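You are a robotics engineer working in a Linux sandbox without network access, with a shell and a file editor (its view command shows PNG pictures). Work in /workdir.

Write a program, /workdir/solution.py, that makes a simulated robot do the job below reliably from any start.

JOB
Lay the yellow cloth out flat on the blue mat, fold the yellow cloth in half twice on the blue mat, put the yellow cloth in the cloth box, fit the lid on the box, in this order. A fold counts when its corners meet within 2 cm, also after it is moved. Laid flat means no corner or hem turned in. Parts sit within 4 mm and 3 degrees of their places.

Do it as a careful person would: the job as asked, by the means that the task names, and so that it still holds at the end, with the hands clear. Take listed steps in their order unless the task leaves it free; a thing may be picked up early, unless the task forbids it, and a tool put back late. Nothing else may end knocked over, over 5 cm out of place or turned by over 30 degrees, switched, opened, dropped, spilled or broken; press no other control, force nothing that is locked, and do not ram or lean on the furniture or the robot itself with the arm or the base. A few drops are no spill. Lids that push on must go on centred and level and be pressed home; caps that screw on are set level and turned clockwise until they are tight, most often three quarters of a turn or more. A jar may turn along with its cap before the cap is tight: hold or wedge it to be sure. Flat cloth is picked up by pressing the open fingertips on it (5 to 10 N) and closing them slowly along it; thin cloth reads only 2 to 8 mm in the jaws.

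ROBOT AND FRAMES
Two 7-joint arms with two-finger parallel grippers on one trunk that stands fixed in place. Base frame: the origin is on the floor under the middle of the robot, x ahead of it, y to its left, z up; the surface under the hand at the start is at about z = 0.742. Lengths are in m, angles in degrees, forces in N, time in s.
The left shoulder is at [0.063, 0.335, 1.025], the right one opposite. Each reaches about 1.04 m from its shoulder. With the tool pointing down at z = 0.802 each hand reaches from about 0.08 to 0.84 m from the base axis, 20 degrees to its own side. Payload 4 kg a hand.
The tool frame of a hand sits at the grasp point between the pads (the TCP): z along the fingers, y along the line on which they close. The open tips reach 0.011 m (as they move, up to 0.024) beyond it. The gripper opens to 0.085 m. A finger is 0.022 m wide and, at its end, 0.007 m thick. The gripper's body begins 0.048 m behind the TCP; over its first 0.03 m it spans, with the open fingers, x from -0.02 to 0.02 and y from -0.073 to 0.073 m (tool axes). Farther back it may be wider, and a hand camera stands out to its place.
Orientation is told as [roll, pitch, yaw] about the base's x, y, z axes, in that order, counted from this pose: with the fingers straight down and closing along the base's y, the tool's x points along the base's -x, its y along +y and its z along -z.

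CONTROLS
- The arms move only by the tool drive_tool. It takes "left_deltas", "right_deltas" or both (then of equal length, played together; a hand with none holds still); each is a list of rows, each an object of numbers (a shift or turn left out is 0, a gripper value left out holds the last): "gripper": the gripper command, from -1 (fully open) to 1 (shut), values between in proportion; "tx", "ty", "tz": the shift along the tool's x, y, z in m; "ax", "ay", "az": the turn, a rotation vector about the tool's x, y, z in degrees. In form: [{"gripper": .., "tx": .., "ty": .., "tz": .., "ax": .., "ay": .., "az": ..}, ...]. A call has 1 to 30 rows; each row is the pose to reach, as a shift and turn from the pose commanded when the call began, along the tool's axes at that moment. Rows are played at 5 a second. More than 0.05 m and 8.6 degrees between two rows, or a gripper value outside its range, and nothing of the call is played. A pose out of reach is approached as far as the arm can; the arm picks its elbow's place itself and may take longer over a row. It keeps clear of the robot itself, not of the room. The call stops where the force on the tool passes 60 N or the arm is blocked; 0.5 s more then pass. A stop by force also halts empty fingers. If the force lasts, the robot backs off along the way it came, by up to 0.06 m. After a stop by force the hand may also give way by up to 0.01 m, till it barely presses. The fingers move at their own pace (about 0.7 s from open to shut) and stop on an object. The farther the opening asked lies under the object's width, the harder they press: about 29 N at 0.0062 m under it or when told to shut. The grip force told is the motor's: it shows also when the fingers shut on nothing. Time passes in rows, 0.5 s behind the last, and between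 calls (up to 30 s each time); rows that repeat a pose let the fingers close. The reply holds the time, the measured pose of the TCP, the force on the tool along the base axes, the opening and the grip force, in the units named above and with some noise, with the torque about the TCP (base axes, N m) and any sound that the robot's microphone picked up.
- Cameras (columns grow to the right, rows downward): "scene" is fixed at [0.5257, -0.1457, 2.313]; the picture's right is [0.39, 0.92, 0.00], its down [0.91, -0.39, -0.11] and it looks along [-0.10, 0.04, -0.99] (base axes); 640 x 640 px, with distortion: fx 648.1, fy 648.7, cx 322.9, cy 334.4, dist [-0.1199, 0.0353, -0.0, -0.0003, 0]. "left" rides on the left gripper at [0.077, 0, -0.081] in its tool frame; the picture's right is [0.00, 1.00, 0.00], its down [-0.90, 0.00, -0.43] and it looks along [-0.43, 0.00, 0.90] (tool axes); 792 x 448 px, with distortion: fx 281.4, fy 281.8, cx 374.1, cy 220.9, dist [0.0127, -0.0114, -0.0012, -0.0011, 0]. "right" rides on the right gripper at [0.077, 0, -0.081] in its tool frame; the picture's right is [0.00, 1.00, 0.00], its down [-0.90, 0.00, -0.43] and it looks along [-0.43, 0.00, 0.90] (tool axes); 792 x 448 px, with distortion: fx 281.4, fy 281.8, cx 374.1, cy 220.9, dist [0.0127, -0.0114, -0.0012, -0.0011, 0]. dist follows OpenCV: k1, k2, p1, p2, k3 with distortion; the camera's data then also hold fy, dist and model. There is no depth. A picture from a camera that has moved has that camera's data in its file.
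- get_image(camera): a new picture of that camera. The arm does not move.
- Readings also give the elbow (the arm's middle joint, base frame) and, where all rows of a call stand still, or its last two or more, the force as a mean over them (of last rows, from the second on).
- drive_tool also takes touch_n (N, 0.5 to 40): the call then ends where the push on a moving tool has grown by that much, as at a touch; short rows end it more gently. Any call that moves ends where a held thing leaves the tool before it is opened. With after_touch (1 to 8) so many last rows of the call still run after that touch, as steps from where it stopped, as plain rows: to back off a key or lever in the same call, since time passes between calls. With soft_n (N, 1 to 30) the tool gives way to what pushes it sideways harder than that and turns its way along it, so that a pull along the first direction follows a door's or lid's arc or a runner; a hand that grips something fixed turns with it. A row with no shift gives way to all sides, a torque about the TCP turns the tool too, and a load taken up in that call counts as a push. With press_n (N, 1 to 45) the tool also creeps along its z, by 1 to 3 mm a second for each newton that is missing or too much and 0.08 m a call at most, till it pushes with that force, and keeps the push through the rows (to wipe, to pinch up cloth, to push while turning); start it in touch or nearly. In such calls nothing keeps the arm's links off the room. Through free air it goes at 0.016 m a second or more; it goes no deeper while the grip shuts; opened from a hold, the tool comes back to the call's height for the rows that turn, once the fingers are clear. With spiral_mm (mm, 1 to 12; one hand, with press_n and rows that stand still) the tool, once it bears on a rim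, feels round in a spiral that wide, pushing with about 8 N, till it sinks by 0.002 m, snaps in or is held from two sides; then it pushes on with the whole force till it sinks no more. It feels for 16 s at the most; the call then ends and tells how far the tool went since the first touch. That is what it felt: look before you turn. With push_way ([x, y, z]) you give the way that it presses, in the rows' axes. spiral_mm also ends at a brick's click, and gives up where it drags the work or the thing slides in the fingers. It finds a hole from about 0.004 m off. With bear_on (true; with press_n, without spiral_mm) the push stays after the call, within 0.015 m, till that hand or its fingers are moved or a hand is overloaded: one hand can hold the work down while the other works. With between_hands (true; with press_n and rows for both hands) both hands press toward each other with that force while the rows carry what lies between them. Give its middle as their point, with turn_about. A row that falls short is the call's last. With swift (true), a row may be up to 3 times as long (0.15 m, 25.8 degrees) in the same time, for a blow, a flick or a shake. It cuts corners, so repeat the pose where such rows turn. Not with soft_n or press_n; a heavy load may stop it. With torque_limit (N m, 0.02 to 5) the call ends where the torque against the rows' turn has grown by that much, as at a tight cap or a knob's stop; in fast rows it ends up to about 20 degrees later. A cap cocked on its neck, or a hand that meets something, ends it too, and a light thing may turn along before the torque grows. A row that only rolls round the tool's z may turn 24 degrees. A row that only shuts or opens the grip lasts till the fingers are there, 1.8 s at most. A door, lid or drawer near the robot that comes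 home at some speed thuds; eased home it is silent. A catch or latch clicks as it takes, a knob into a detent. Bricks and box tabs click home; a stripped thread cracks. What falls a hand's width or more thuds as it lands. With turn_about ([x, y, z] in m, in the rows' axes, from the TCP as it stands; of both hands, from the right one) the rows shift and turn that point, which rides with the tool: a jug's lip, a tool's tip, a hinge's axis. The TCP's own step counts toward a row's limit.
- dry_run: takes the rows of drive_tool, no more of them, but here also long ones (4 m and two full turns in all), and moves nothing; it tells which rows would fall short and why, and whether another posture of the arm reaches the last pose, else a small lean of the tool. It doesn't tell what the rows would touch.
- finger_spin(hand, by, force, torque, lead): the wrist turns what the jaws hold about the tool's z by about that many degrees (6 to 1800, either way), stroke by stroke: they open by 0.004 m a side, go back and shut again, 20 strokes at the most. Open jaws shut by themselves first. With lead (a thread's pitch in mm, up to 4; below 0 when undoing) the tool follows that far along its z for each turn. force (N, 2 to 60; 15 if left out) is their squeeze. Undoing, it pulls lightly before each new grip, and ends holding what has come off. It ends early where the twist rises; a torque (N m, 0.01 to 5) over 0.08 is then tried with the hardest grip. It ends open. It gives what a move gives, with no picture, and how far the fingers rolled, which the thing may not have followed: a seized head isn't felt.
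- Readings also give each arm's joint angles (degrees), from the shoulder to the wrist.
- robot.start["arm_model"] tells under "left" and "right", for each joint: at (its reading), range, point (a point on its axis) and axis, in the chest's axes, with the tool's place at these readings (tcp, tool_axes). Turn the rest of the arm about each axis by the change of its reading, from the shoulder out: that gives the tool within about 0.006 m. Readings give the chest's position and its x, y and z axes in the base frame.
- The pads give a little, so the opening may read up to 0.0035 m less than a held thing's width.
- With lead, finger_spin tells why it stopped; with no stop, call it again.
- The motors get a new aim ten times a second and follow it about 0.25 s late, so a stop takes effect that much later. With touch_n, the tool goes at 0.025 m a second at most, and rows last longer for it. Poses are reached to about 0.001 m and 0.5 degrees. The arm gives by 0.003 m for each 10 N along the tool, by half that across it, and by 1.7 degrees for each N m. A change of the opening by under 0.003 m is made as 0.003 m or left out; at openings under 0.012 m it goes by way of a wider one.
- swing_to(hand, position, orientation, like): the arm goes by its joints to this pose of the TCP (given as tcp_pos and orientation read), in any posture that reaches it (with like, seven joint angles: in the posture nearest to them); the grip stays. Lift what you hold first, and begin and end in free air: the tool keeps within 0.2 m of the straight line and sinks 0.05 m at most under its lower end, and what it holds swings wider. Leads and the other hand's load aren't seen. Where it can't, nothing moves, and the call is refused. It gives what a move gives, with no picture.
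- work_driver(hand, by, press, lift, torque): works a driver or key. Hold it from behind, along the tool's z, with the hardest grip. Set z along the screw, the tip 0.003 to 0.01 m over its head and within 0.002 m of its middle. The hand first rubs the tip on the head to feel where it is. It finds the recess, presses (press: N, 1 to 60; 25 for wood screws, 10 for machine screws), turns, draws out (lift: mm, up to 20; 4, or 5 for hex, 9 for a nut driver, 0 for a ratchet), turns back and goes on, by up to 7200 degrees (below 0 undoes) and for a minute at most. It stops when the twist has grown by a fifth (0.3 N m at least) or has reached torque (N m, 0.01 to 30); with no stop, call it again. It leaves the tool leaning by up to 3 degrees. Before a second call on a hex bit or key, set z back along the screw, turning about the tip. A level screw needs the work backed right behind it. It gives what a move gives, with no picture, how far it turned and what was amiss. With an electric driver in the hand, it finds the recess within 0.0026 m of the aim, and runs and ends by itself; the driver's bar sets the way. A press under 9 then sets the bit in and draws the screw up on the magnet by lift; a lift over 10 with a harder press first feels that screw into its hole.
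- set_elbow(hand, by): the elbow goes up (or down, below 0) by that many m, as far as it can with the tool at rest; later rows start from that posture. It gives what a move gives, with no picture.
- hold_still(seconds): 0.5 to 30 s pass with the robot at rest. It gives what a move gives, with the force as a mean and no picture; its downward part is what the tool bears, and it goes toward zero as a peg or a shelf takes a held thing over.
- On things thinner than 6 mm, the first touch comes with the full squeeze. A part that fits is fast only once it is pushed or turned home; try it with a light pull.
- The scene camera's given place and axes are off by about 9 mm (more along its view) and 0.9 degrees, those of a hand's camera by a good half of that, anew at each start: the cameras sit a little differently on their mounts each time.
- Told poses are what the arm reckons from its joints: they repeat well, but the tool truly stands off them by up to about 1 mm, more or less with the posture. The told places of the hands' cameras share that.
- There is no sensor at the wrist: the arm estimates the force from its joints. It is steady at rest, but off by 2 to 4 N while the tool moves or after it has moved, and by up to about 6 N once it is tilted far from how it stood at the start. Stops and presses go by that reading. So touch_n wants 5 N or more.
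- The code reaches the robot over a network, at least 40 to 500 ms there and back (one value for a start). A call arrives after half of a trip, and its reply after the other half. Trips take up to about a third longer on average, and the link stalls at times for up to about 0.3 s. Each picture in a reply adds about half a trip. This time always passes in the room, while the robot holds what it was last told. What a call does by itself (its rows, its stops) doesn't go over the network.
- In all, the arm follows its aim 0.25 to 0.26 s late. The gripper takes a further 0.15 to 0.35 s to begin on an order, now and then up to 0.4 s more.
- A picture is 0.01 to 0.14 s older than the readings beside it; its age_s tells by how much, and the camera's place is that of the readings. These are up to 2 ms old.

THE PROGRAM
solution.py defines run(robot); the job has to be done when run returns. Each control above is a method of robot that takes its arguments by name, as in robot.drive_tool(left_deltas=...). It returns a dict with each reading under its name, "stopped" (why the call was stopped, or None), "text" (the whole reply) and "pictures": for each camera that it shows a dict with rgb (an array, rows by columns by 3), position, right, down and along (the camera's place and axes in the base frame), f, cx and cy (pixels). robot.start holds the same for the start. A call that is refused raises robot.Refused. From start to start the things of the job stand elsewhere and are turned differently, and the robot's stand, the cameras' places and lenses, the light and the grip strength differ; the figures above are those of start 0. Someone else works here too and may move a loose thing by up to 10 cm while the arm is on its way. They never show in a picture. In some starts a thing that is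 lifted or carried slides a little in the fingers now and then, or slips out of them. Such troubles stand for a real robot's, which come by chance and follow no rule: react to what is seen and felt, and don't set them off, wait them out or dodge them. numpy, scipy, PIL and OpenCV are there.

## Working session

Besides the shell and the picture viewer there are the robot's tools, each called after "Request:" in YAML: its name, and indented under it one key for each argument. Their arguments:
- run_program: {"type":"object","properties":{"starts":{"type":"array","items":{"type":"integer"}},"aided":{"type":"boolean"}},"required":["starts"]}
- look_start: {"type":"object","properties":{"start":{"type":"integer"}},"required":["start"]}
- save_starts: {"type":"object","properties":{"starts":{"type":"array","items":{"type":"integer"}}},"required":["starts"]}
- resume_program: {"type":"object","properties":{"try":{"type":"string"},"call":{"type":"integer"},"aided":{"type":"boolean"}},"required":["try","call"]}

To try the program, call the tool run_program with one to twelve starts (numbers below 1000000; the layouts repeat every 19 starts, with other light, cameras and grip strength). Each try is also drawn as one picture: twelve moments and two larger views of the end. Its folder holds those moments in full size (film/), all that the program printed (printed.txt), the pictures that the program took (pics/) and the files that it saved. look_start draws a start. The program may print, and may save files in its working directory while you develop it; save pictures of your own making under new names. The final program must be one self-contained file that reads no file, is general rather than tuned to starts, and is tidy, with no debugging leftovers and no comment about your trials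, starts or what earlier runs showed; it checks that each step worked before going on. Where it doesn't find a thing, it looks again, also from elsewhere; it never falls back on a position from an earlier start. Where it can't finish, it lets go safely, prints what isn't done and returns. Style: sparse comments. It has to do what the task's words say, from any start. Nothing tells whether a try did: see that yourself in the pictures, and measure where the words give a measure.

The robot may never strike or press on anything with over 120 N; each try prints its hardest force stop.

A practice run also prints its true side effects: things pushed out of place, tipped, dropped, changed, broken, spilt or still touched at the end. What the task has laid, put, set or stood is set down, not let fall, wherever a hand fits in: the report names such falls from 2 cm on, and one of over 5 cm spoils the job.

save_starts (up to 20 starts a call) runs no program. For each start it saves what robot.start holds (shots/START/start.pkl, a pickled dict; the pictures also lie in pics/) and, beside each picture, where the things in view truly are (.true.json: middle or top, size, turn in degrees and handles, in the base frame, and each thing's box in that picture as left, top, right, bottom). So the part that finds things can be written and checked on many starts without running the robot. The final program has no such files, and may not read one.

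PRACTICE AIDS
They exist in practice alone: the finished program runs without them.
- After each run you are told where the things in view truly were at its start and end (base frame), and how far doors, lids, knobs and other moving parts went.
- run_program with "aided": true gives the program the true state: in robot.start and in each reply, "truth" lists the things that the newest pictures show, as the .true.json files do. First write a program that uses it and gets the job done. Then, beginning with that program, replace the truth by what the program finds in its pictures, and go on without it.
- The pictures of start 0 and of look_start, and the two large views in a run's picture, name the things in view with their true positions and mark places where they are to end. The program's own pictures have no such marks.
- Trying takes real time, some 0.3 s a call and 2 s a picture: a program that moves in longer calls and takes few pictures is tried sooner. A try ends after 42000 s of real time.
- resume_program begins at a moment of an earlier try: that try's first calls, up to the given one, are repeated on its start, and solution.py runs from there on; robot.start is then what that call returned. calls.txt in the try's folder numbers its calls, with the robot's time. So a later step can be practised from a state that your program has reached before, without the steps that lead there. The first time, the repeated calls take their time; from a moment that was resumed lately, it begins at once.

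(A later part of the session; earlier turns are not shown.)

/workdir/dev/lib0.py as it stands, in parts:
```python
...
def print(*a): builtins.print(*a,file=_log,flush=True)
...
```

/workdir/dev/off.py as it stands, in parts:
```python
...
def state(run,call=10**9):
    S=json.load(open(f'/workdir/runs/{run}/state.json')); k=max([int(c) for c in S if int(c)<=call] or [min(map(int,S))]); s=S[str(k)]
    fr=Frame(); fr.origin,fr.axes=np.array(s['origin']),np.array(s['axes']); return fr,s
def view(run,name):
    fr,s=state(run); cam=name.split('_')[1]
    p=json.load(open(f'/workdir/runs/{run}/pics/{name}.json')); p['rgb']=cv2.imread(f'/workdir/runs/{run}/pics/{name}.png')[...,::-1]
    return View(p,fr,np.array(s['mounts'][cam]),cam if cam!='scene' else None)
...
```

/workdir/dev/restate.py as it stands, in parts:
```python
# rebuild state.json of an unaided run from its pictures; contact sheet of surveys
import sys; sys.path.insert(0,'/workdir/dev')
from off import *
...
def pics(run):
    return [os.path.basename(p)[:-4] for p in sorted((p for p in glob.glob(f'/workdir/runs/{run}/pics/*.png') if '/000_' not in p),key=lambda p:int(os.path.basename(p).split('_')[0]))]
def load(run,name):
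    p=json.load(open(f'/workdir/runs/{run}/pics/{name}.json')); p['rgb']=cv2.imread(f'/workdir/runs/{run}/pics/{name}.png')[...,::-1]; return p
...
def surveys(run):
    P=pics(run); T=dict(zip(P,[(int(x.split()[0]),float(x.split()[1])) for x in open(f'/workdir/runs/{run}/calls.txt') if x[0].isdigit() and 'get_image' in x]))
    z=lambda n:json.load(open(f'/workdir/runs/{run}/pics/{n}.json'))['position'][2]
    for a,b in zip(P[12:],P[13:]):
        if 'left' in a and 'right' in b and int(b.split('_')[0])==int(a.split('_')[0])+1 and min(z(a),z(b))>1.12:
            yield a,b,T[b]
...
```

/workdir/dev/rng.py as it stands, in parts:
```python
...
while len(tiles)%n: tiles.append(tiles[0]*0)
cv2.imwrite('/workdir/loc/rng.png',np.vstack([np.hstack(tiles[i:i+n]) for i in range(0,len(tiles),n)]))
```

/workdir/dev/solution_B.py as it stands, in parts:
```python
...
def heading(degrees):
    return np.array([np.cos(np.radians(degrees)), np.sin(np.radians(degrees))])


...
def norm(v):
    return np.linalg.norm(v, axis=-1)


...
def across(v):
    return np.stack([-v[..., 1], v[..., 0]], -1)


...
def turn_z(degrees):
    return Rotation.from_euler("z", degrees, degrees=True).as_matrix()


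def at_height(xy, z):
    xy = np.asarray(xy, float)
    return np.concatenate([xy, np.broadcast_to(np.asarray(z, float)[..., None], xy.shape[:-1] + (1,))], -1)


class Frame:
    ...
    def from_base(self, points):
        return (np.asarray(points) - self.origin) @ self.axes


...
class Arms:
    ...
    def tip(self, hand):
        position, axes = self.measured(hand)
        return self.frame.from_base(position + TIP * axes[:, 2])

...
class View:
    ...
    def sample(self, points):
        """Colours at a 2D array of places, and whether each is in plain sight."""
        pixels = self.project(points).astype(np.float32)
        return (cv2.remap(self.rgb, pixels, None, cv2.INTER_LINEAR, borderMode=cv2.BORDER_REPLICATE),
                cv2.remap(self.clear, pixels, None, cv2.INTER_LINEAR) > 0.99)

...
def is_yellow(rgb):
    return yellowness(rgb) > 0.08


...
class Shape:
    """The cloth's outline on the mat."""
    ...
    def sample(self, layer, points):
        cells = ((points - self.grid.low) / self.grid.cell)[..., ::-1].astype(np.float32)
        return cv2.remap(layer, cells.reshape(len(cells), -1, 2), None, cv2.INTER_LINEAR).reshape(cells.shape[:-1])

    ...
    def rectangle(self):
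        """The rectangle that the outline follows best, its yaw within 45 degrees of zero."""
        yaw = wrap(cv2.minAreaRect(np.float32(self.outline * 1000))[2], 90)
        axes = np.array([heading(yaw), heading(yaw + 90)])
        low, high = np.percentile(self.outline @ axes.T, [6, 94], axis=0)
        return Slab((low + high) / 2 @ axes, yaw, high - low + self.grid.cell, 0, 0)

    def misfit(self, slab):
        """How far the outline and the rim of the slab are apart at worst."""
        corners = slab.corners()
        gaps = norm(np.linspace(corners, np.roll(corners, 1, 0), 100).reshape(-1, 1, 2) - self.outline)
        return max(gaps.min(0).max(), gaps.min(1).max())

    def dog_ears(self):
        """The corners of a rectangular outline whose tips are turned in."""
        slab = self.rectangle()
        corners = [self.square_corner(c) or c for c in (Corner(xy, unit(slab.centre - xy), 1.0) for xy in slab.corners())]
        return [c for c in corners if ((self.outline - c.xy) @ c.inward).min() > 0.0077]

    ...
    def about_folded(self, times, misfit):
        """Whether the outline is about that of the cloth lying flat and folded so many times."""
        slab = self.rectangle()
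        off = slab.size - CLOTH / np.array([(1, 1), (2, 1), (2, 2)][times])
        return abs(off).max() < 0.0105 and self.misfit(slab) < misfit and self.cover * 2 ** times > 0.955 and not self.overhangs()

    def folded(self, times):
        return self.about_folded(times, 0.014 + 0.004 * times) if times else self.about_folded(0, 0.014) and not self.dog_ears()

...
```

View /workdir/loc/a.png

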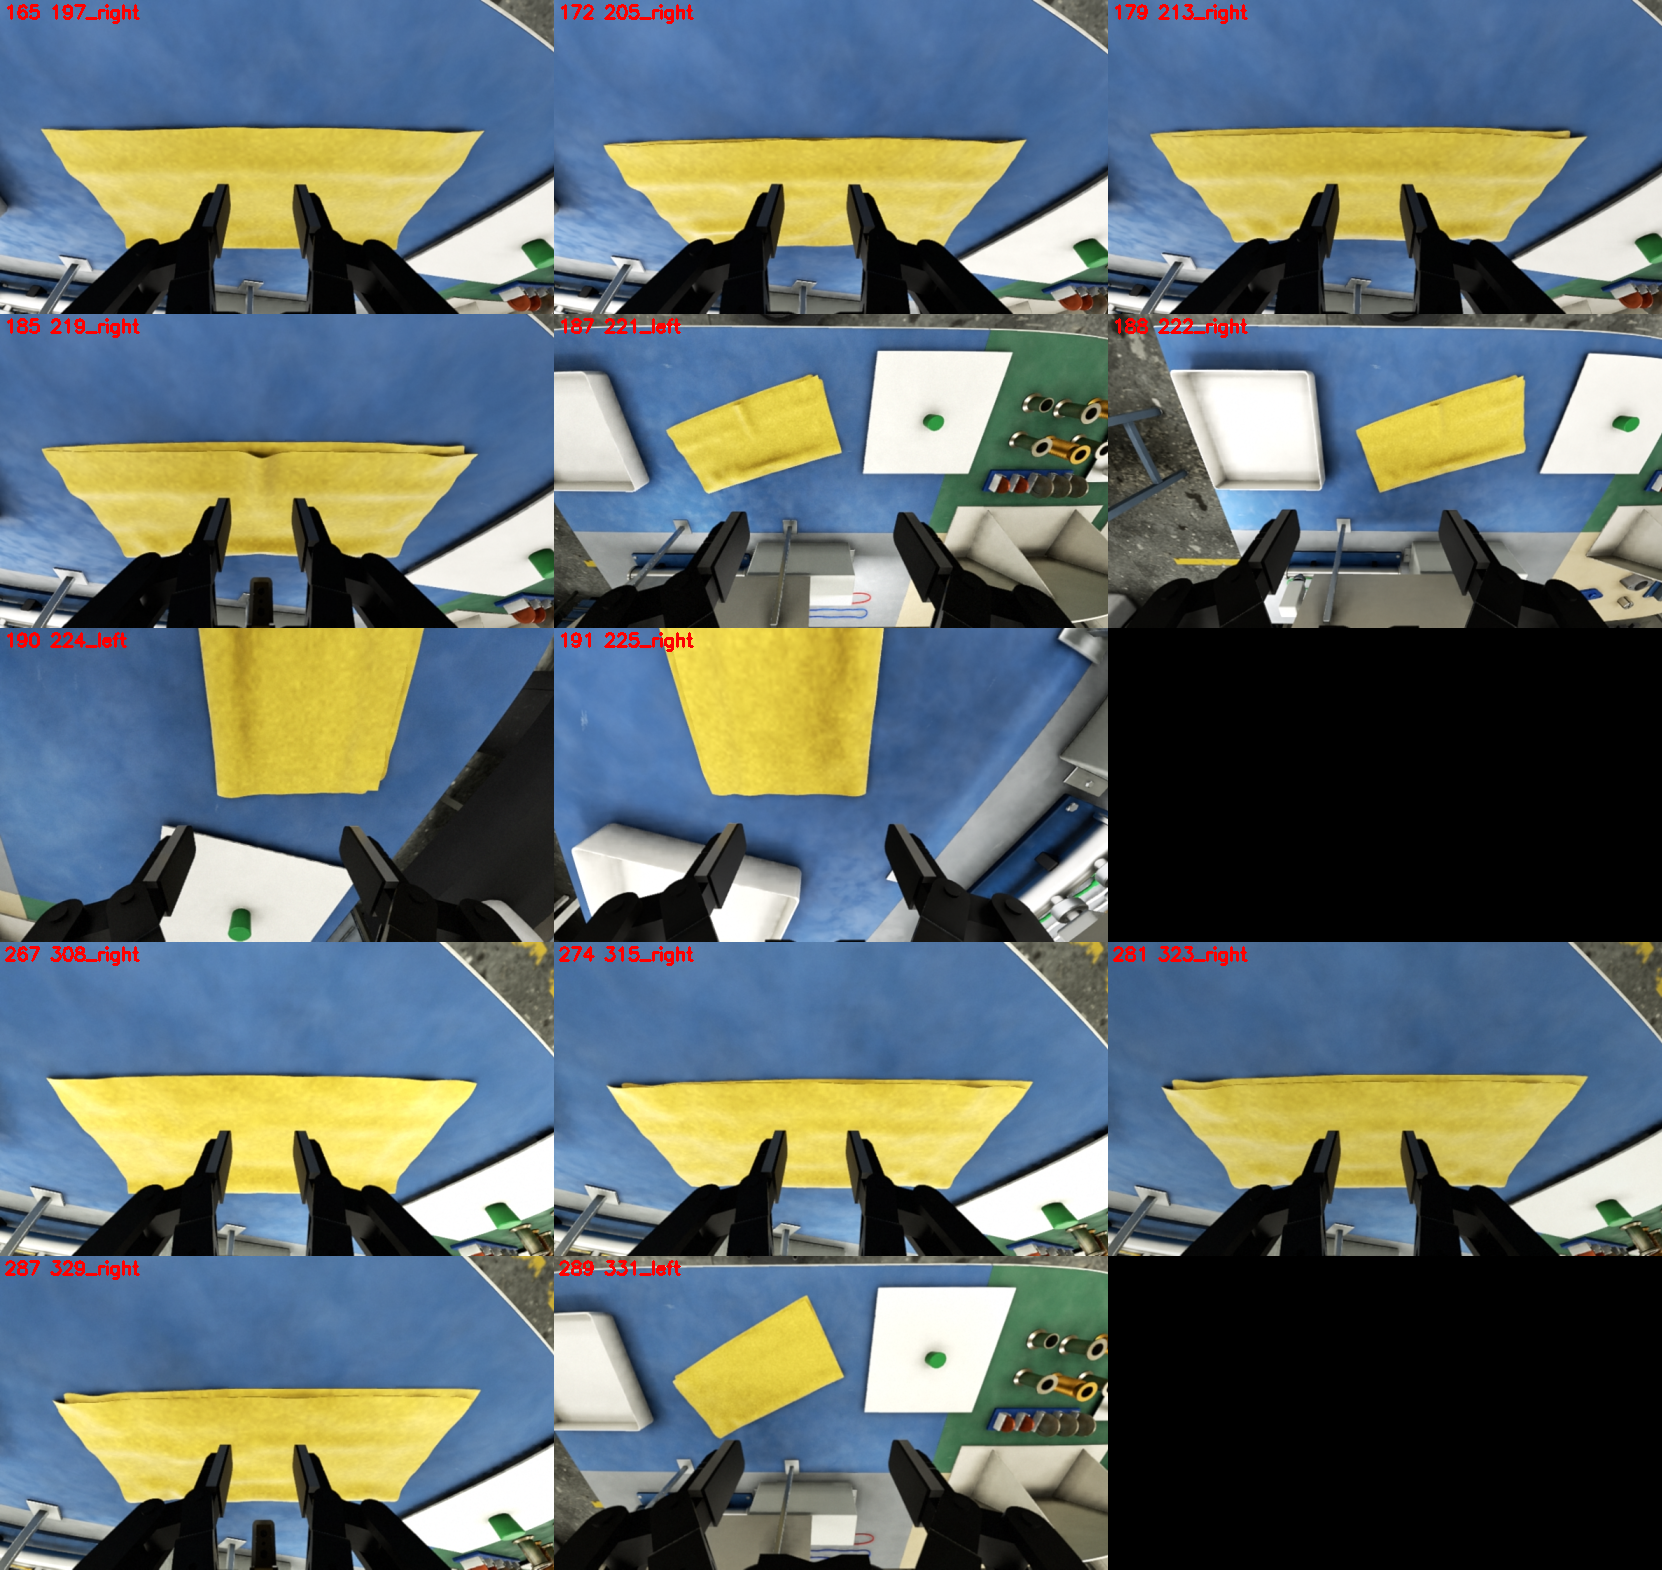

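```bash
cd /workdir && cat dev/f2t.py; ls runs | sed 's/_start/:/' | tr '\n' ' ' | tail -c 1500; echo; for r in 094 095 096 097 098 099 100 101 102; do python3 dev/f2t.py $r 2>&1 | cut -c1-220; done | tail -70
```

```text
# f2t.py RUN: one line per second fold; corners as Ua La Ub relative to Lb
import sys,glob,numpy as np,re
P=lambda l:np.array([[int(x) for x in m.split()] for m in re.findall(r'\((-?\d+ -?\d+ -?\d+)\)',l)])
gap=lambda k:max(np.linalg.norm(a-b) for a in k for b in k)
for d in sorted(sum((glob.glob(f'/workdir/runs/{r}_*') for r in sys.argv[1:]),[])):
    for part in open(d+'/log.txt').read().split('STEP the second fold')[1:]:
        part=re.split(r'STEP (packed|open|edge|hem)',part)[0]; S={}
        for m in re.finditer(r'^-- (\d+) (\w+) (.*)',part,re.M): S.setdefault(m[2],[]).append((m[1],P(m[3])))
        if 'down' not in S: continue
        k0,k=S['drag'][0][1],S['pinch'][0][1]; o=np.argsort(k[:,1]); mv=S['drag'][-1][1][:,0]*1.01-k0[:,0]
        (La,Ua),(Lb,Ub)=sorted(o[:2],key=lambda i:mv[i]),sorted(o[2:],key=lambda i:mv[i])
        stack=lambda k,ax:''.join('(%3d %3d)'%tuple((k[i]-k[Lb])[ax]) for i in (Ua,La,Ub))
        kd=S['drag'][-1][1]
        print('%s:%s'%(d.split('start')[1],S['pinch'][0][0]),*re.findall(r'lean (\d+)',part),'y%3d%4d'%((kd[Ua]-kd[La])[1],(kd[Ub]-kd[Lb])[1]),'in%3d%4d'%((k[La]-kd[La])[1],(k[Lb]-kd[Lb])[1]),' '.join(re.findall(r'([lr]:\S+?)/',' '.join(re.findall(r'GRIP \d (.*)',part.split(' up ')[0])))[-3:]),'hang xz',stack(S['hang'][0][1],[0,2]),'down',stack(S['down'][0][1],[0,1]),*['G%d'%gap(k) for _,k in S['down']+S.get('top',[])])
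2:18 032:2 032:3 032:4 032:6 032:8 032:9 033:0 034:0 034:10 034:12 034:14 034:16 034:18 034:2 034:3 034:4 034:6 034:8 034:9 035:0 035:10 035:12 035:14 035:16 035:2 035:3 035:5 035:6 035:7 035:8 035:9 036:2 037:2 038:2 039:2 040:0 040:10 040:12 040:14 040:16 040:2 040:3 040:5 040:6 040:7 040:8 040:9 041:12 042:12 043:12 044:12 045:12 046:12 047:12 048:12 049:12 050:12 051:12 052:12 053:12 054:0 054:10 054:12 054:14 054:16 054:2 054:3 054:5 054:6 054:7 054:8 054:9 055:5 056:10 057:10 058:10 059:0 059:1 059:11 059:13 059:14 059:15 059:17 059:2 059:4 059:6 059:8 059:9 060:6 061:6 062:6 063:6 064:10 064:11 064:12 064:15 064:16 064:17 064:18 064:3 064:4 064:5 064:6 064:7 065:10 066:10 067:10 068:10 069:10 070:10 071:10 072:10 073:10 074:10 075:10 076:10 077:10 078:10 079:10 080:10 081:10 082:10 083:19 083:20 083:21 083:22 083:23 083:25 083:27 083:28 083:32 083:33 083:35 083:36 084:28 085:10 086:10 087:10 088:10 089:40 089:41 089:42 089:43 089:44 089:45 089:46 089:47 089:48 089:49 089:50 089:51 090:42 091:42 092:52 092:53 092:54 092:55 092:56 092:57 092:58 092:59 092:61 092:63 092:65 092:67 093:61 094:61 095:61 096:61 097:68 097:69 097:70 097:71 097:72 097:73 097:74 097:75 097:76 097:77 097:78 097:79 098:72 098:75 098:80 098:81 098:82 098:83 098:84 098:85 098:86 098:87 098:88 098:89 099:86 100:86 101:86 102:100 102:101 102:90 102:91 102:92 102:93 102:94 102:95 102:96 102:97 102:98 102:99 103:102 103:103 103:104 103:105 103:106 103:107 103:108 103:109 103:110 103:111 103:112 103:113 
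68:149 y -2  -2 in 15 -18 l:1.6 r:1.6 hang xz (  9  -1)(  1  -4)(  5   0) down (  5  -5)(  6   3)(  4   3) G9 G9 G25 G16
69:181 y  2  -1 in 18 -13 l:1.9 r:1.5 hang xz ( 13  -2)(  4  -2)(  5   6) down ( 21  -1)( 13   1)(  4  -3) G21 G21 G19
70:210 y -3 -12 in 15 -18 l:1.8 r:1.8 hang xz ( 23   0)( 13   1)( 11  16) down ( 11 -11)( 11   0)(  8 -15) G17 G19 G16 G10
71:215 y -2 -12 in 17 -21 l:1.9 r:1.5 l:1.5 hang xz ( 20   5)( 14   0)( 28   4) down ( 14 -12)( 17   0)( 24  -4) G24 G23 G18 G13 G13
73:146 y  0   1 in 15 -16 l:1.5 r:1.5 hang xz (  7   1)(-10  -1)(  3   3) down (  3 -15)(  2   1)(  4  -1) G16 G15 G18
74:214 y -1  -2 in 17 -15 l:1.6 r:1.6 hang xz (  7  -2)( -2  -4)(  4   2) down (  7  -8)(  6   1)(  4  -2) G10 G9 G9
76:159 y  8   2 in 19 -13 l:1.5 r:1.5 hang xz (  8   8)(-13   3)(  5   3) down ( 11 -13)( -7  -9)(  4  -3) G18 G18 G19
77:156 y  0   2 in 16 -16 l:1.9 r:1.5 hang xz (  8  -2)( -6  -4)( 10  -1) down (  1 -13)(  2   3)( 10   2) G17 G16 G15 G13
78:195 y -2  -3 in 14 -18 l:1.6 r:1.9 hang xz ( 16   2)(  0  -2)(  9   2) down (  7  -8)(  7   1)(  9  -1) G10 G11 G6
72:219 y  7  -5 in 14 -17 l:1.5 r:1.5 hang xz ( 12   0)( -3  -4)(  5   1) down (  0 -18)(  4  -1)(  8  -2) G19 G18 G22
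80:160 y  0  -2 in 15 -17 l:1.7 r:1.7 hang xz (  2   9)( -3   2)(  6   5) down ( -2 -12)( -1   0)(  3  -3) G12 G11 G17
81:153 y  3 -11 in 19 -16 l:1.6 r:1.6 hang xz (  6   6)( -1   2)(  4  16) down (  2 -17)(  5  -5)(  2 -11) G17 G16 G13
83:165 y  2  -4 in 14 -19 r:0.0 l:1.9 r:1.5 hang xz (  0   9)(  7  -4)(-12  15) down ( -1 -14)(  7   0)(-13 -12) G23
84:160 y  5  -2 in 15 -17 l:1.8 r:1.8 hang xz ( 12  -1)(  3  -4)(  6   2) down (  6 -14)( 10   1)(  7   0) G15 G13 G18
85:146 y  1  -5 in 17 -17 l:1.6 r:1.6 hang xz (  6  -5)( -2  -6)(  6  -4) down (  9 -11)( 12  -2)( 10   3) G14 G13 G6
86:151 y  5  -5 in 17 -16 l:2.0 r:1.6 l:1.6 hang xz ( 16  -1)( -2  -2)( 10   1) down (  8 -11)(  1   1)( 10  -2) G13 G13 G77
87:148 y  2  -5 in 16 -14 l:1.5 r:1.1 hang xz ( 12   0)( -7   3)(  9   3) down ( 20 -10)(  1  -5)(  9   0) G22 G23 G20
88:219 y  1  -5 in 14 -17 l:2.0 r:2.0 hang xz ( 25   3)( 18  -1)(  3  12) down ( 13  -6)( 11   0)(  3 -11) G14 G16 G17
89:183 y  1   2 in 17 -14 l:1.6 r:1.6 hang xz (  5  -1)( -7  -4)(  4   0) down ( -6 -10)( -3   2)(  2   1) G14 G13 G60
101:182 y -2  -4 in 18 -15 l:1.9 r:0.0 r:1.9 hang xz ( 26 -13)(  1  18)( -1  19) down ( 20  -3)(-10 -24)( -2 -19) G36 G35 G35
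101:461 y -1   2 in 20  -9 l:1.9 r:0.0 r:1.9 hang xz (  0  17)(  2  -1)(-20  30) down ( -4 -22)(  9  -2)(-23 -29) G41
90:158 y -1  -6 in 16 -17 l:2.2 r:1.4 hang xz (  6   0)( -5  -1)(  5   4) down (  1  -8)(  2   1)(  7  -3) G9 G7 G7
91:151 y  0  -6 in 15 -18 l:1.6 r:1.6 hang xz (  5   1)( -1  -1)(  0   1) down ( -1  -7)(  2   1)(  2   0) G8 G9 G8
92:239 y -1  -4 in 17 -19 l:2.0 r:1.7 l:2.4 hang xz ( 12  -1)(  6  -1)( 17   6) down (  6 -11)(  9  -3)( 14  -5) G22 G22 G24
93:423 y -1  -9 in 15 -16 l:1.6 r:1.9 r:1.6 hang xz (  7   2)(  4   0)( 12   9) down (  1 -14)(  9   0)( 11  -8) G19 G18 G17 G16
94:201 y  0  -4 in 15 -19 l:2.0 r:1.6 hang xz (  1  -1)( -5  -4)(  8   5) down (  1  -4)(  2   1)(  7  -4) G11 G11 G28 G17 G14
95:181 y 12   6 in 24 -13 l:1.5 r:1.5 hang xz ( -6  18)(-19   0)( 23  -9) down (-22 -32)(-14  -1)( 21  11) G60
95:380 y 12  -5 in 19 -13 l:1.5 r:1.5 hang xz ( 29   8)(  6   0)(  6   4) down ( 21 -11)(  8  -1)(  3  -2) G23 G20 G24
96:176 y -1  -5 in 13 -18 l:1.6 r:1.6 hang xz ( 15   1)(  5  -2)( 15   3) down ( 13  -8)(  8   1)( 14  -4) G15 G15 G18 G10
97:191 y  0  -4 in 14 -19 l:2.0 r:1.5 hang xz ( 14   3)( -4  -3)( 13   0) down ( 11  -7)(  4   2)( 13   0) G13 G14 G15 G11
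98:230 y  6  -7 in 16 -16 l:2.0 r:1.6 hang xz (  4   1)( -1  -3)(  3   2) down (  5 -12)( 10   0)(  6  -2) G13 G13
99:152 y -2  -2 in 14 -15 l:1.6 r:1.6 hang xz ( 10  -1)( -1  -4)(  7   1) down (  9 -11)(  8   2)(  9  -2) G14 G14 G7
```

```bash
cd /workdir && cat > dev/szg.py <<'E'
import sys; sys.path.insert(0,'/workdir/dev')
from restate import *
P=lambda l:np.array([[int(x) for x in m.split()] for m in re.findall(r'\((-?\d+ -?\d+ -?\d+)\)',l)])
gap=lambda k:max(np.linalg.norm(a-b) for a in k for b in k)
rows=[];tiles=[]
def tile(run,a,b,label):
    vs=[view(run,a),view(run,b)]; s=Shape(vs); r=s.rectangle()
    g=np.mgrid[-0.115:0.115:0.001,-0.115:0.115:0.001].T
    im=vs[0].sample(at_height(r.centre+g@np.array([heading(r.yaw-90),heading(r.yaw)]),0.004))[0][::-1,:,::-1].astype(np.uint8).copy()
    t=f"{label} {r.size[0]*1000:.0f}x{r.size[1]*1000:.0f} m{s.misfit(r)*1000:.0f}"
    cv2.putText(im,t,(2,12),0,.45,(255,255,255),1); return r.size[0],t,im
for d in sorted(sum((glob.glob(f'/workdir/runs/{r}_*') for r in ('092','097','098','102')),[])):
    run=os.path.basename(d)
    try: S=list(surveys(run))
    except Exception as e: continue
    for part in open(d+'/log.txt').read().split('STEP the second fold')[1:]:
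        part=re.split(r'STEP (packed|open|edge|hem)',part)[0]
        m=re.search(r'^-- (\d+) down (.*)',part,re.M)
        if not m: continue
        nx=[s for s in S if 0<s[2][0]-int(m[1])<8]
        if nx: rows.append(tile(run,*nx[0][:2],f"{run.split('start')[1]} G{gap(P(m[2])):.0f}"))
run='103_start104'
rows+=[tile(run,a,b,'104') for a,b,t in surveys(run) if t[0] in (220,365,843)]
rows.sort(key=lambda r:-r[0]); print('; '.join(r[1] for r in rows))
tiles=[r[2] for r in rows[:21]]
cv2.imwrite('/workdir/loc/rng.png',np.vstack([np.hstack(tiles[i:i+7]) for i in range(0,len(tiles),7)]))
E
python3 dev/szg.py
```

```text
104 195x180 m18; 95 G61 193x190 m20; 104 191x180 m14; 101 G42 190x198 m20; 76 G18 188x180 m9; 88 G14 187x182 m9; 84 G16 187x181 m10; 99 G14 186x180 m9; 65 G12 186x179 m9; 71 G25 186x181 m9; 83 G23 186x190 m12; 78 G11 185x181 m8; 70 G18 185x185 m9; 52 G24 185x181 m11; 86 G14 184x179 m10; 95 G24 184x178 m11; 104 184x199 m22; 73 G16 183x181 m7; 54 G19 183x183 m9; 59 G17 183x179 m9; 97 G13 183x181 m8; 53 G20 183x183 m7; 77 G18 182x180 m6; 74 G11 182x181 m9; 92 G23 182x183 m7; 101 G37 182x187 m17; 68 G9 182x179 m11; 96 G15 182x179 m7; 81 G17 182x183 m11; 85 G15 182x179 m8; 56 G27 181x183 m8; 57 G36 181x181 m14; 69 G21 181x183 m12; 93 G20 181x182 m5; 94 G11 181x179 m7; 72 G19 181x183 m7; 67 G20 181x180 m9; 87 G22 180x179 m7; 55 G14 180x180 m6; 89 G14 180x180 m8; 98 G13 180x183 m8; 80 G12 180x181 m7; 63 G17 179x181 m6; 58 G17 179x180 m8; 91 G9 179x182 m10; 90 G9 179x178 m6; 61 G18 177x182 m8
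```

View /workdir/loc/rng.png

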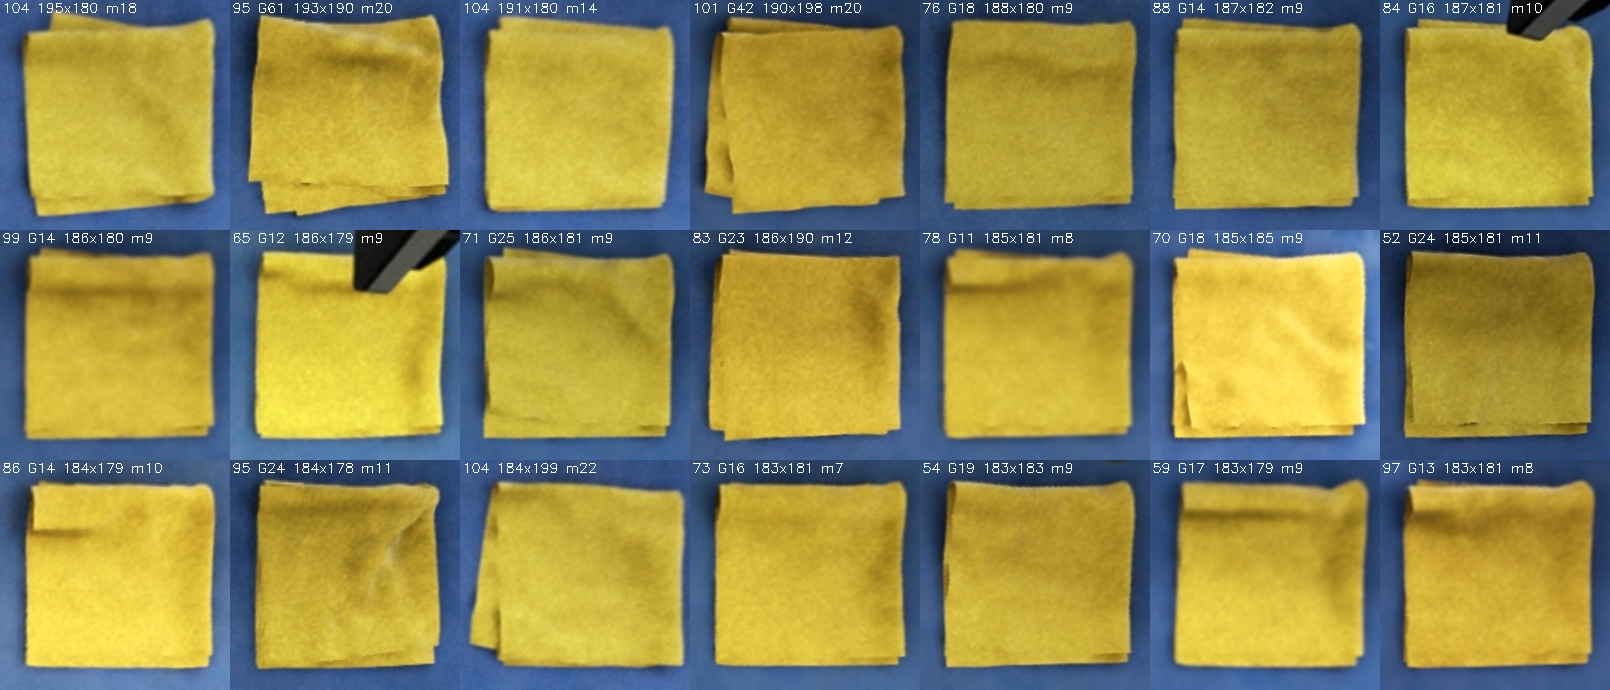

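```bash
cd /workdir && cat > dev/ear2.py <<'E'
import sys; sys.path.insert(0,'/workdir/dev')
from restate import *
def shade(shape,c):
    out=[]
    for v in shape.views:
        local=np.mgrid[0.0:0.05:0.001,-0.035:0.035:0.001].T
        pl=c.xy+local@np.array([c.inward,across(c.inward)])
        rgb=v.sample(at_height(pl,0.002))[0]
        inner=cv2.erode(is_yellow(rgb).astype(np.uint8),np.ones((7,7)))>0
        red=cv2.blur(rgb[...,0],(3,3))
        out.append(int((inner&(red<0.85*np.median(red[inner]))).sum()))
    return out
def one(run):
    res=[]
    try: S=list(surveys(run))
    except Exception as e: return res
    prev=None
    for a,b,t in S:
        try: s=Shape([view(run,a),view(run,b)])
        except Trouble: continue
        if s.about_folded(0,0.04):
            for c in s.dog_ears():
                g=np.mgrid[-0.04:0.04:0.0006,-0.01:0.06:0.0006].T
                im=np.hstack([v.sample(at_height(c.xy+g@np.array([across(c.inward),c.inward]),0.002))[0][...,::-1] for v in s.views]).astype(np.uint8).copy()
                tx=f"{run.split('start')[1]}:{t[0]} d{((s.outline-c.xy)@c.inward).min()*1000:.0f} {shade(s,c)} {'near' if c.inward[0]>0 else 'far'}"
                cv2.putText(im,tx,(2,12),0,.45,(255,255,255),1); res.append(im)
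    return res
from multiprocessing import Pool
runs=[os.path.basename(d) for d in sorted(sum((glob.glob(f'/workdir/runs/{r}_*') for r in ('097','098','102','103')),[]))]
tiles=sum(Pool(2).map(one,runs),[]); n=6; print(len(tiles))
while len(tiles)%n: tiles.append(tiles[0]*0)
cv2.imwrite('/workdir/loc/rng.png',np.vstack([np.hstack(tiles[i:i+n]) for i in range(0,len(tiles),n)]))
E
time python3 dev/ear2.py
```

```text
61
real	0m44.058s
user	1m14.063s
sys	0m6.143s
```

View /workdir/loc/rng.png

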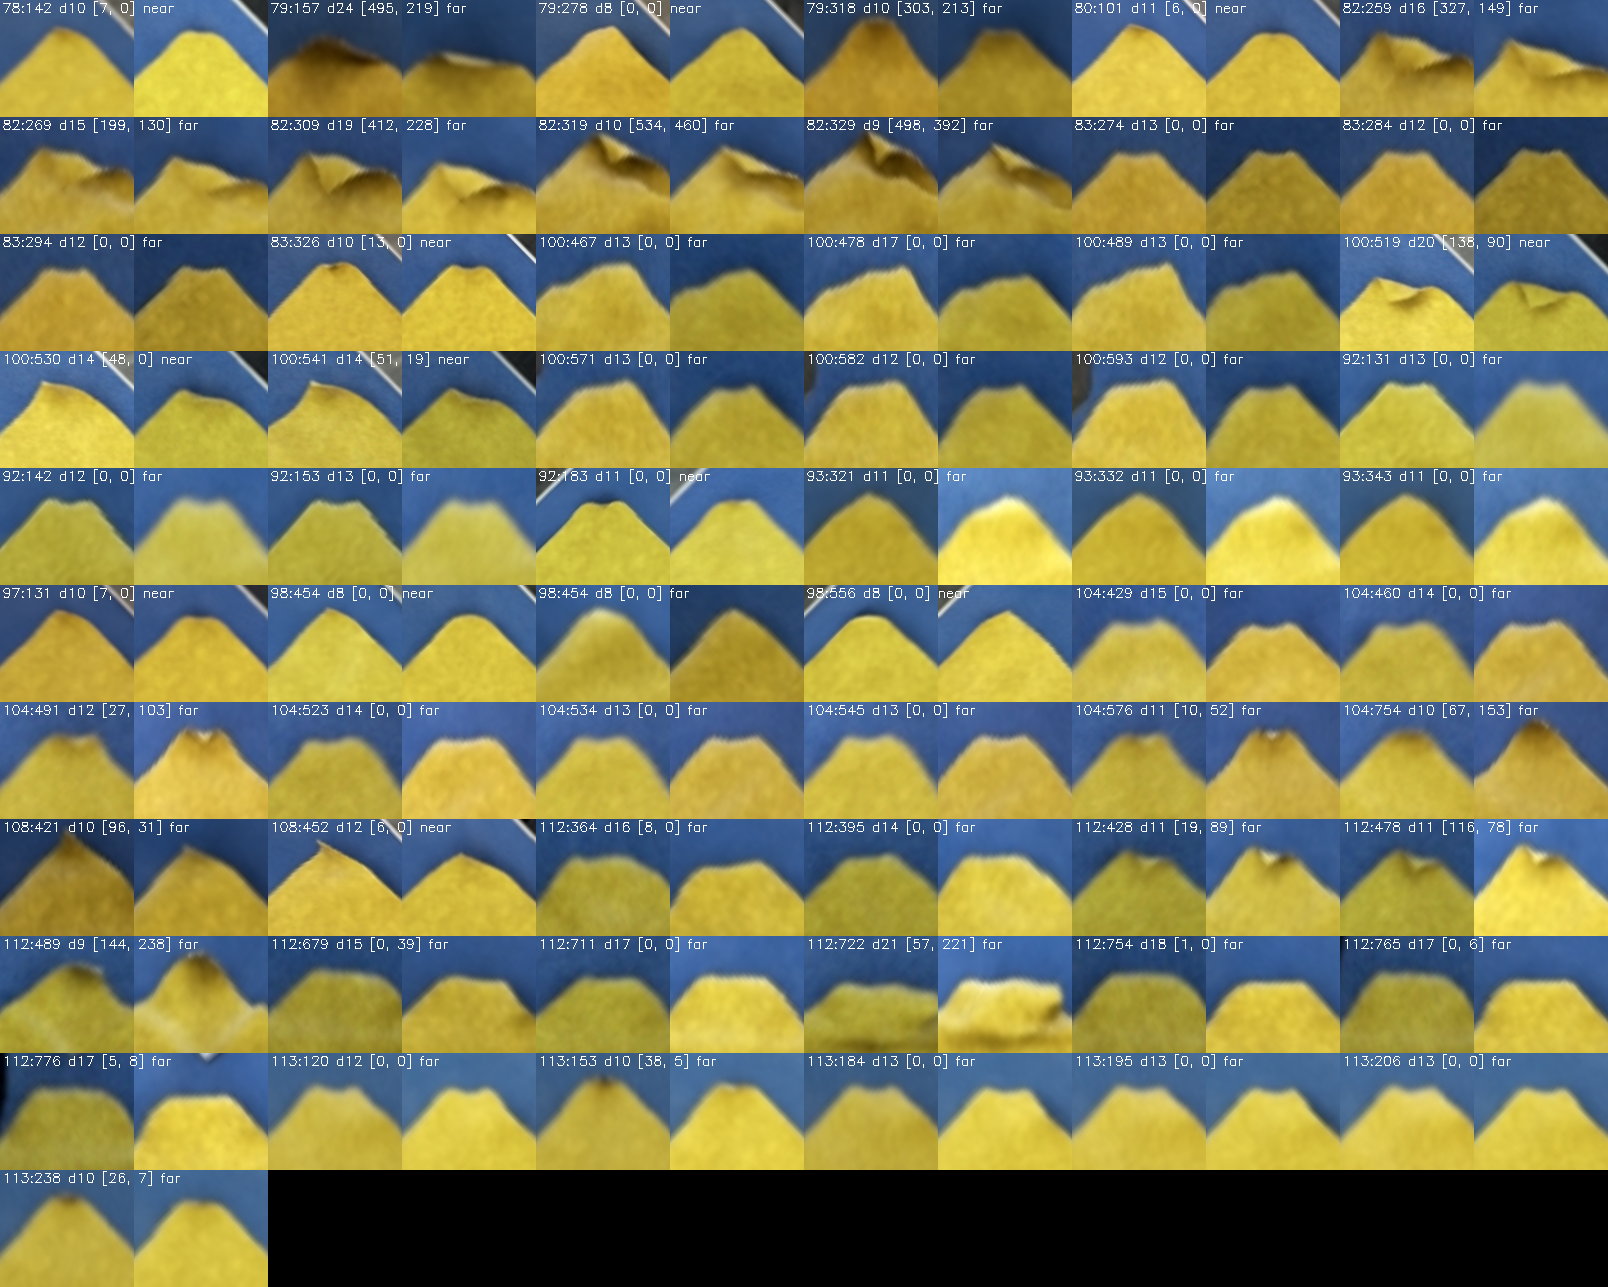

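```bash
cd /workdir && cat > dev/reop.py <<'E'
import sys; sys.path.insert(0,'/workdir/dev')
from restate import *
def one(run):
    out=[]
    try: S=list(surveys(run))
    except Exception: return out
    P=pics(run); fr,_=state(run); sh=[]
    for a,b,t in S:
        try: sh.append(Shape([view(run,a),view(run,b)]))
        except Trouble: sh.append(None)
    for i,(a,b,t) in enumerate(S[:-1]):
        s=sh[i]
        if s is None or s.cover>0.53 or s.misfit(s.rectangle())>0.03: continue
        r=s.rectangle(); tips=[]
        for n in P[P.index(b)+1:P.index(S[i+1][0])]:
            p=json.load(open(f'/workdir/runs/{run}/pics/{n}.json')); d,al=np.array(p['down']),np.array(p['along'])
            x=-0.9*d-0.43*al; z=-0.43*d+0.9*al; tip=fr.from_base(np.array(p['position'])-0.077*x+0.106*z)
            if abs(tip[2]-0.09)<0.004: tips.append((n.split('_')[1][0],tuple(int(v) for v in (tip[:2]-r.centre)@turn_z(r.yaw)[:2,:2]*1000)))
        if tips and tips[0][0]=='l':
            out.append(f"{run[9:]}:{t[0]} c{s.cover:.2f} yaw{r.yaw:.0f} {tips[:1 if s.cover<.3 else 2]} -> "+' '.join('%.2f%s'%(q.cover,'F' if q.folded(0) else 'e' if q.about_folded(0,.03) else '') for q in sh[i+1:i+7] if q))
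    return out
from multiprocessing import Pool
runs=[os.path.basename(d) for d in sorted(sum((glob.glob(f'/workdir/runs/{r}_*') for r in ('097','098','102','103')),[]))]
print('\n'.join(sum(Pool(2).map(one,runs),[])))
E
python3 dev/reop.py; grep -n "DBG" src/e_spread.py | cut -c1-150; cat dev/mock.py | head -70
```

```text
79:203 c0.50 yaw27 [('l', (41, 153)), ('r', (39, -146))] -> 0.67 0.57 0.74 1.01e 1.00 0.69
75:217 c0.48 yaw27 [('l', (37, 152)), ('r', (33, -152))] -> 0.64 0.68 0.99e 0.98e 0.99e 0.72
83:173 c0.27 yaw3 [('l', (-62, -44))] -> 0.23 0.53 0.67 0.99e 0.99e 0.99e
101:189 c0.26 yaw30 [('l', (-39, 63))] -> 0.33 0.53 0.49 0.55 0.60 0.74
101:468 c0.28 yaw31 [('l', (-59, -48))] -> 0.26 0.57 0.42 0.40 0.65 1.00F
95:189 c0.27 yaw-2 [('l', (-44, 60))] -> 0.20 0.39 0.58 0.58 0.69 1.00F
98:501 c0.49 yaw27 [('l', (40, 154)), ('r', (38, -149))] -> 0.66 0.66 1.00e 0.96 0.72 1.00F
104:220 c0.26 yaw14 [('l', (-47, 57))] -> 0.52 0.70 1.00F 0.51 0.26 0.52
104:365 c0.26 yaw19 [('l', (-44, 58))] -> 0.52 0.71 0.99e 0.74 0.99e 0.68
104:634 c0.49 yaw25 [('l', (36, 153)), ('r', (41, -148))] -> 0.64 0.69 1.00F 0.49 0.64 0.72
104:702 c0.49 yaw26 [('l', (39, 149)), ('r', (37, -151))] -> 0.64 0.72 1.00e 0.68 1.00F 0.50
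106:90 c0.53 yaw0 [('l', (96, 60)), ('r', (76, -106))] -> 0.78 0.72 1.00F 0.50 0.49 0.64
106:188 c0.49 yaw18 [('l', (37, 151)), ('r', (37, -149))] -> 0.64 0.50 0.70 1.00F 0.48 0.72
106:228 c0.50 yaw0 [('l', (32, 148)), ('r', (36, -149))] -> 0.70 1.00F 0.48 0.72 1.00F 0.50
106:274 c0.48 yaw20 [('l', (-31, 152)), ('r', (-34, -151))] -> 0.72 1.00F 0.50 0.26
112:249 c0.26 yaw9 [('l', (63, 36))] -> 0.17 0.59 0.70 0.99e 0.69 0.99e
113:290 c0.50 yaw27 [('l', (39, 151)), ('r', (39, -150))] -> 0.67 0.55 0.72 1.01F 0.50 0.26
19:        dbg("gap", gap, self.held); _A[0] = 0; snap(self, "taut")  #DBG
27:        dbg("WHOLE", "%.2f %.2f" % (np.nanmean(share), np.isfinite(share).mean())); dbg_truth(self.frame)  #DBG
53:                    dbg("pick", corner.xy, corner.score, hold)  #DBG
120:        tr(self, "swept")  #DBG
122:        tr(self, "pressed")  #DBG
134:                    dbg("STEP draw")  #DBG
138:                    dbg("STEP brush")  #DBG
142:                    dbg("STEP", "hem" if min(c.score for c in hem[0].values()) == HEM else "edge", "%.0f" % (100 * norm(hem[0]["left"].xy - hem[0]
147:                    dbg("STEP open")  #DBG
151:                dbg("TROUBLE", _sys.exc_info()[1])  #DBG
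# smoke test with a kinematic robot and drawn pictures of a flat polygon
import sys; sys.path.insert(0,'/workdir/dev')
import off; from off import *
import pickle, traceback
class Refused(Exception): pass
class Mock:
    Refused=Refused
    def __init__(s,n):
        s.start=pickle.load(open(f'/workdir/shots/{n}/start.pkl','rb')); s.r=dict(s.start); s.calls=0
    def pose(s,h): return np.array(s.r[h+'_tcp_pos'],float),Rotation.from_euler('xyz',s.r[h+'_orientation'],degrees=True).as_matrix()@DOWN
    def put(s,h,p,R): s.r[h+'_tcp_pos']=p; s.r[h+'_orientation']=Rotation.from_matrix(R@DOWN).as_euler('xyz',degrees=True)
    def drive_tool(s,**k):
        s.calls+=1; s.r['clock']=s.calls*8; s.r['stopped']=None; s.r['text']=''
        for h in HANDS:
            rows=k.get(h+'_deltas')
            if not rows: continue
            assert len(rows)<=30
            p,R=s.pose(h); lp,lR=p,R
            for row in rows:
                v=np.array([row.get(x,0) for x in ('tx','ty','tz','ax','ay','az')]); assert np.isfinite(v).all()
                q,Q=p+R@v[:3],R@Rotation.from_rotvec(v[3:],degrees=True).as_matrix()
                if norm(q-lp)>0.05 or Rotation.from_matrix(lR.T@Q).magnitude()>np.radians(8.6): raise Refused('row too long')
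                lp,lR=q,Q; s.put(h,q,Q)
                if 'gripper' in row: s.r[h+'_grip_width']=max(0.004,(1-row['gripper'])/2*OPEN)
                if 'touch_n' in k and (q+TIP*Q[:,2])[2]<TABLE_Z: s.r['stopped']='as was asked'; break
        return dict(s.r)
    def hold_still(s,**k): return dict(s.r)
    def swing_to(s,hand,position,orientation,like): s.r[hand+'_tcp_pos']=position; s.r[hand+'_orientation']=orientation; return dict(s.r)
    def get_image(s,camera):
        p,R=s.pose(camera); pic=dict(s.start['pictures'][camera])
        pic.update(position=p+R@[0.077,0,-0.081],right=R@[0,1,0],down=R@[-0.9026,0,-0.4305],along=R@[-0.4305,0,0.9026],dist=np.zeros(5))
        v=View(pic,s.job.frame,np.zeros(6)); u,w=np.meshgrid(np.arange(792),np.arange(448))
        xy=v.land(np.stack([(u-v.centre[0])/v.focal[0],(w-v.centre[1])/v.focal[1],u*0+1],-1),0)
        m=np.zeros((1400,1400),np.uint8); cv2.fillPoly(m,[np.int32(s.poly*1000+700)],1)
        ins=cv2.remap(m,np.float32(xy*1000+700),None,cv2.INTER_NEAREST)>0
        pic['rgb']=np.where(ins[...,None],[200,170,40],[40,70,130]); return {'pictures':{camera:pic}}
def job(n=1,run='031_start1'):
    r=Mock(n); j=Job(r); r.job=j; fr,s=state(run); j.frame.origin,j.frame.axes=fr.origin,fr.axes
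    j.lid=Slab(LID_PARK,0,LID,0.01,0.01); j.box=Slab(*s['box'],BOX,0.002,BOX_HEIGHT); j.measure_box=lambda:None
    for h in HANDS: j.arms.swing_home(h)
    return r,j
if __name__=='__main__':
    sq=lambda c,yaw,size: Slab(c,yaw,size,0,0).corners()
    for name,poly,f in (('spread',sq((-0.03,0.03),10,0.33),lambda j:j.spread(j.survey())),('spread2',sq((-0.03,0.03),40,(0.15,0.3)),lambda j:j.open_out(j.survey())),
        ('fetch',sq((-0.05,-0.34),0,0.18),lambda j:j.fetch(j.survey())),('f1',sq((-0.03,0.03),3,0.35),lambda j:j.fold_once(j.survey().rectangle())),
        ('f2',sq((-0.03,0.03),20,(0.178,0.35)),lambda j:j.fold_again(j.survey().rectangle())),('stow',sq((-0.03,0.03),20,0.178),lambda j:j.stow(j.survey().rectangle())),('w',sq((0,0),0,0.2),lambda j:(j.let_go(),j.stand_clear()))):
        r,j=job(); r.poly=poly
        try: f(j); print(name,'ok',r.calls)
        except Trouble as t: print(name,'trouble',t,r.calls); j.let_go()
        except Exception: print(name); traceback.print_exc()
```

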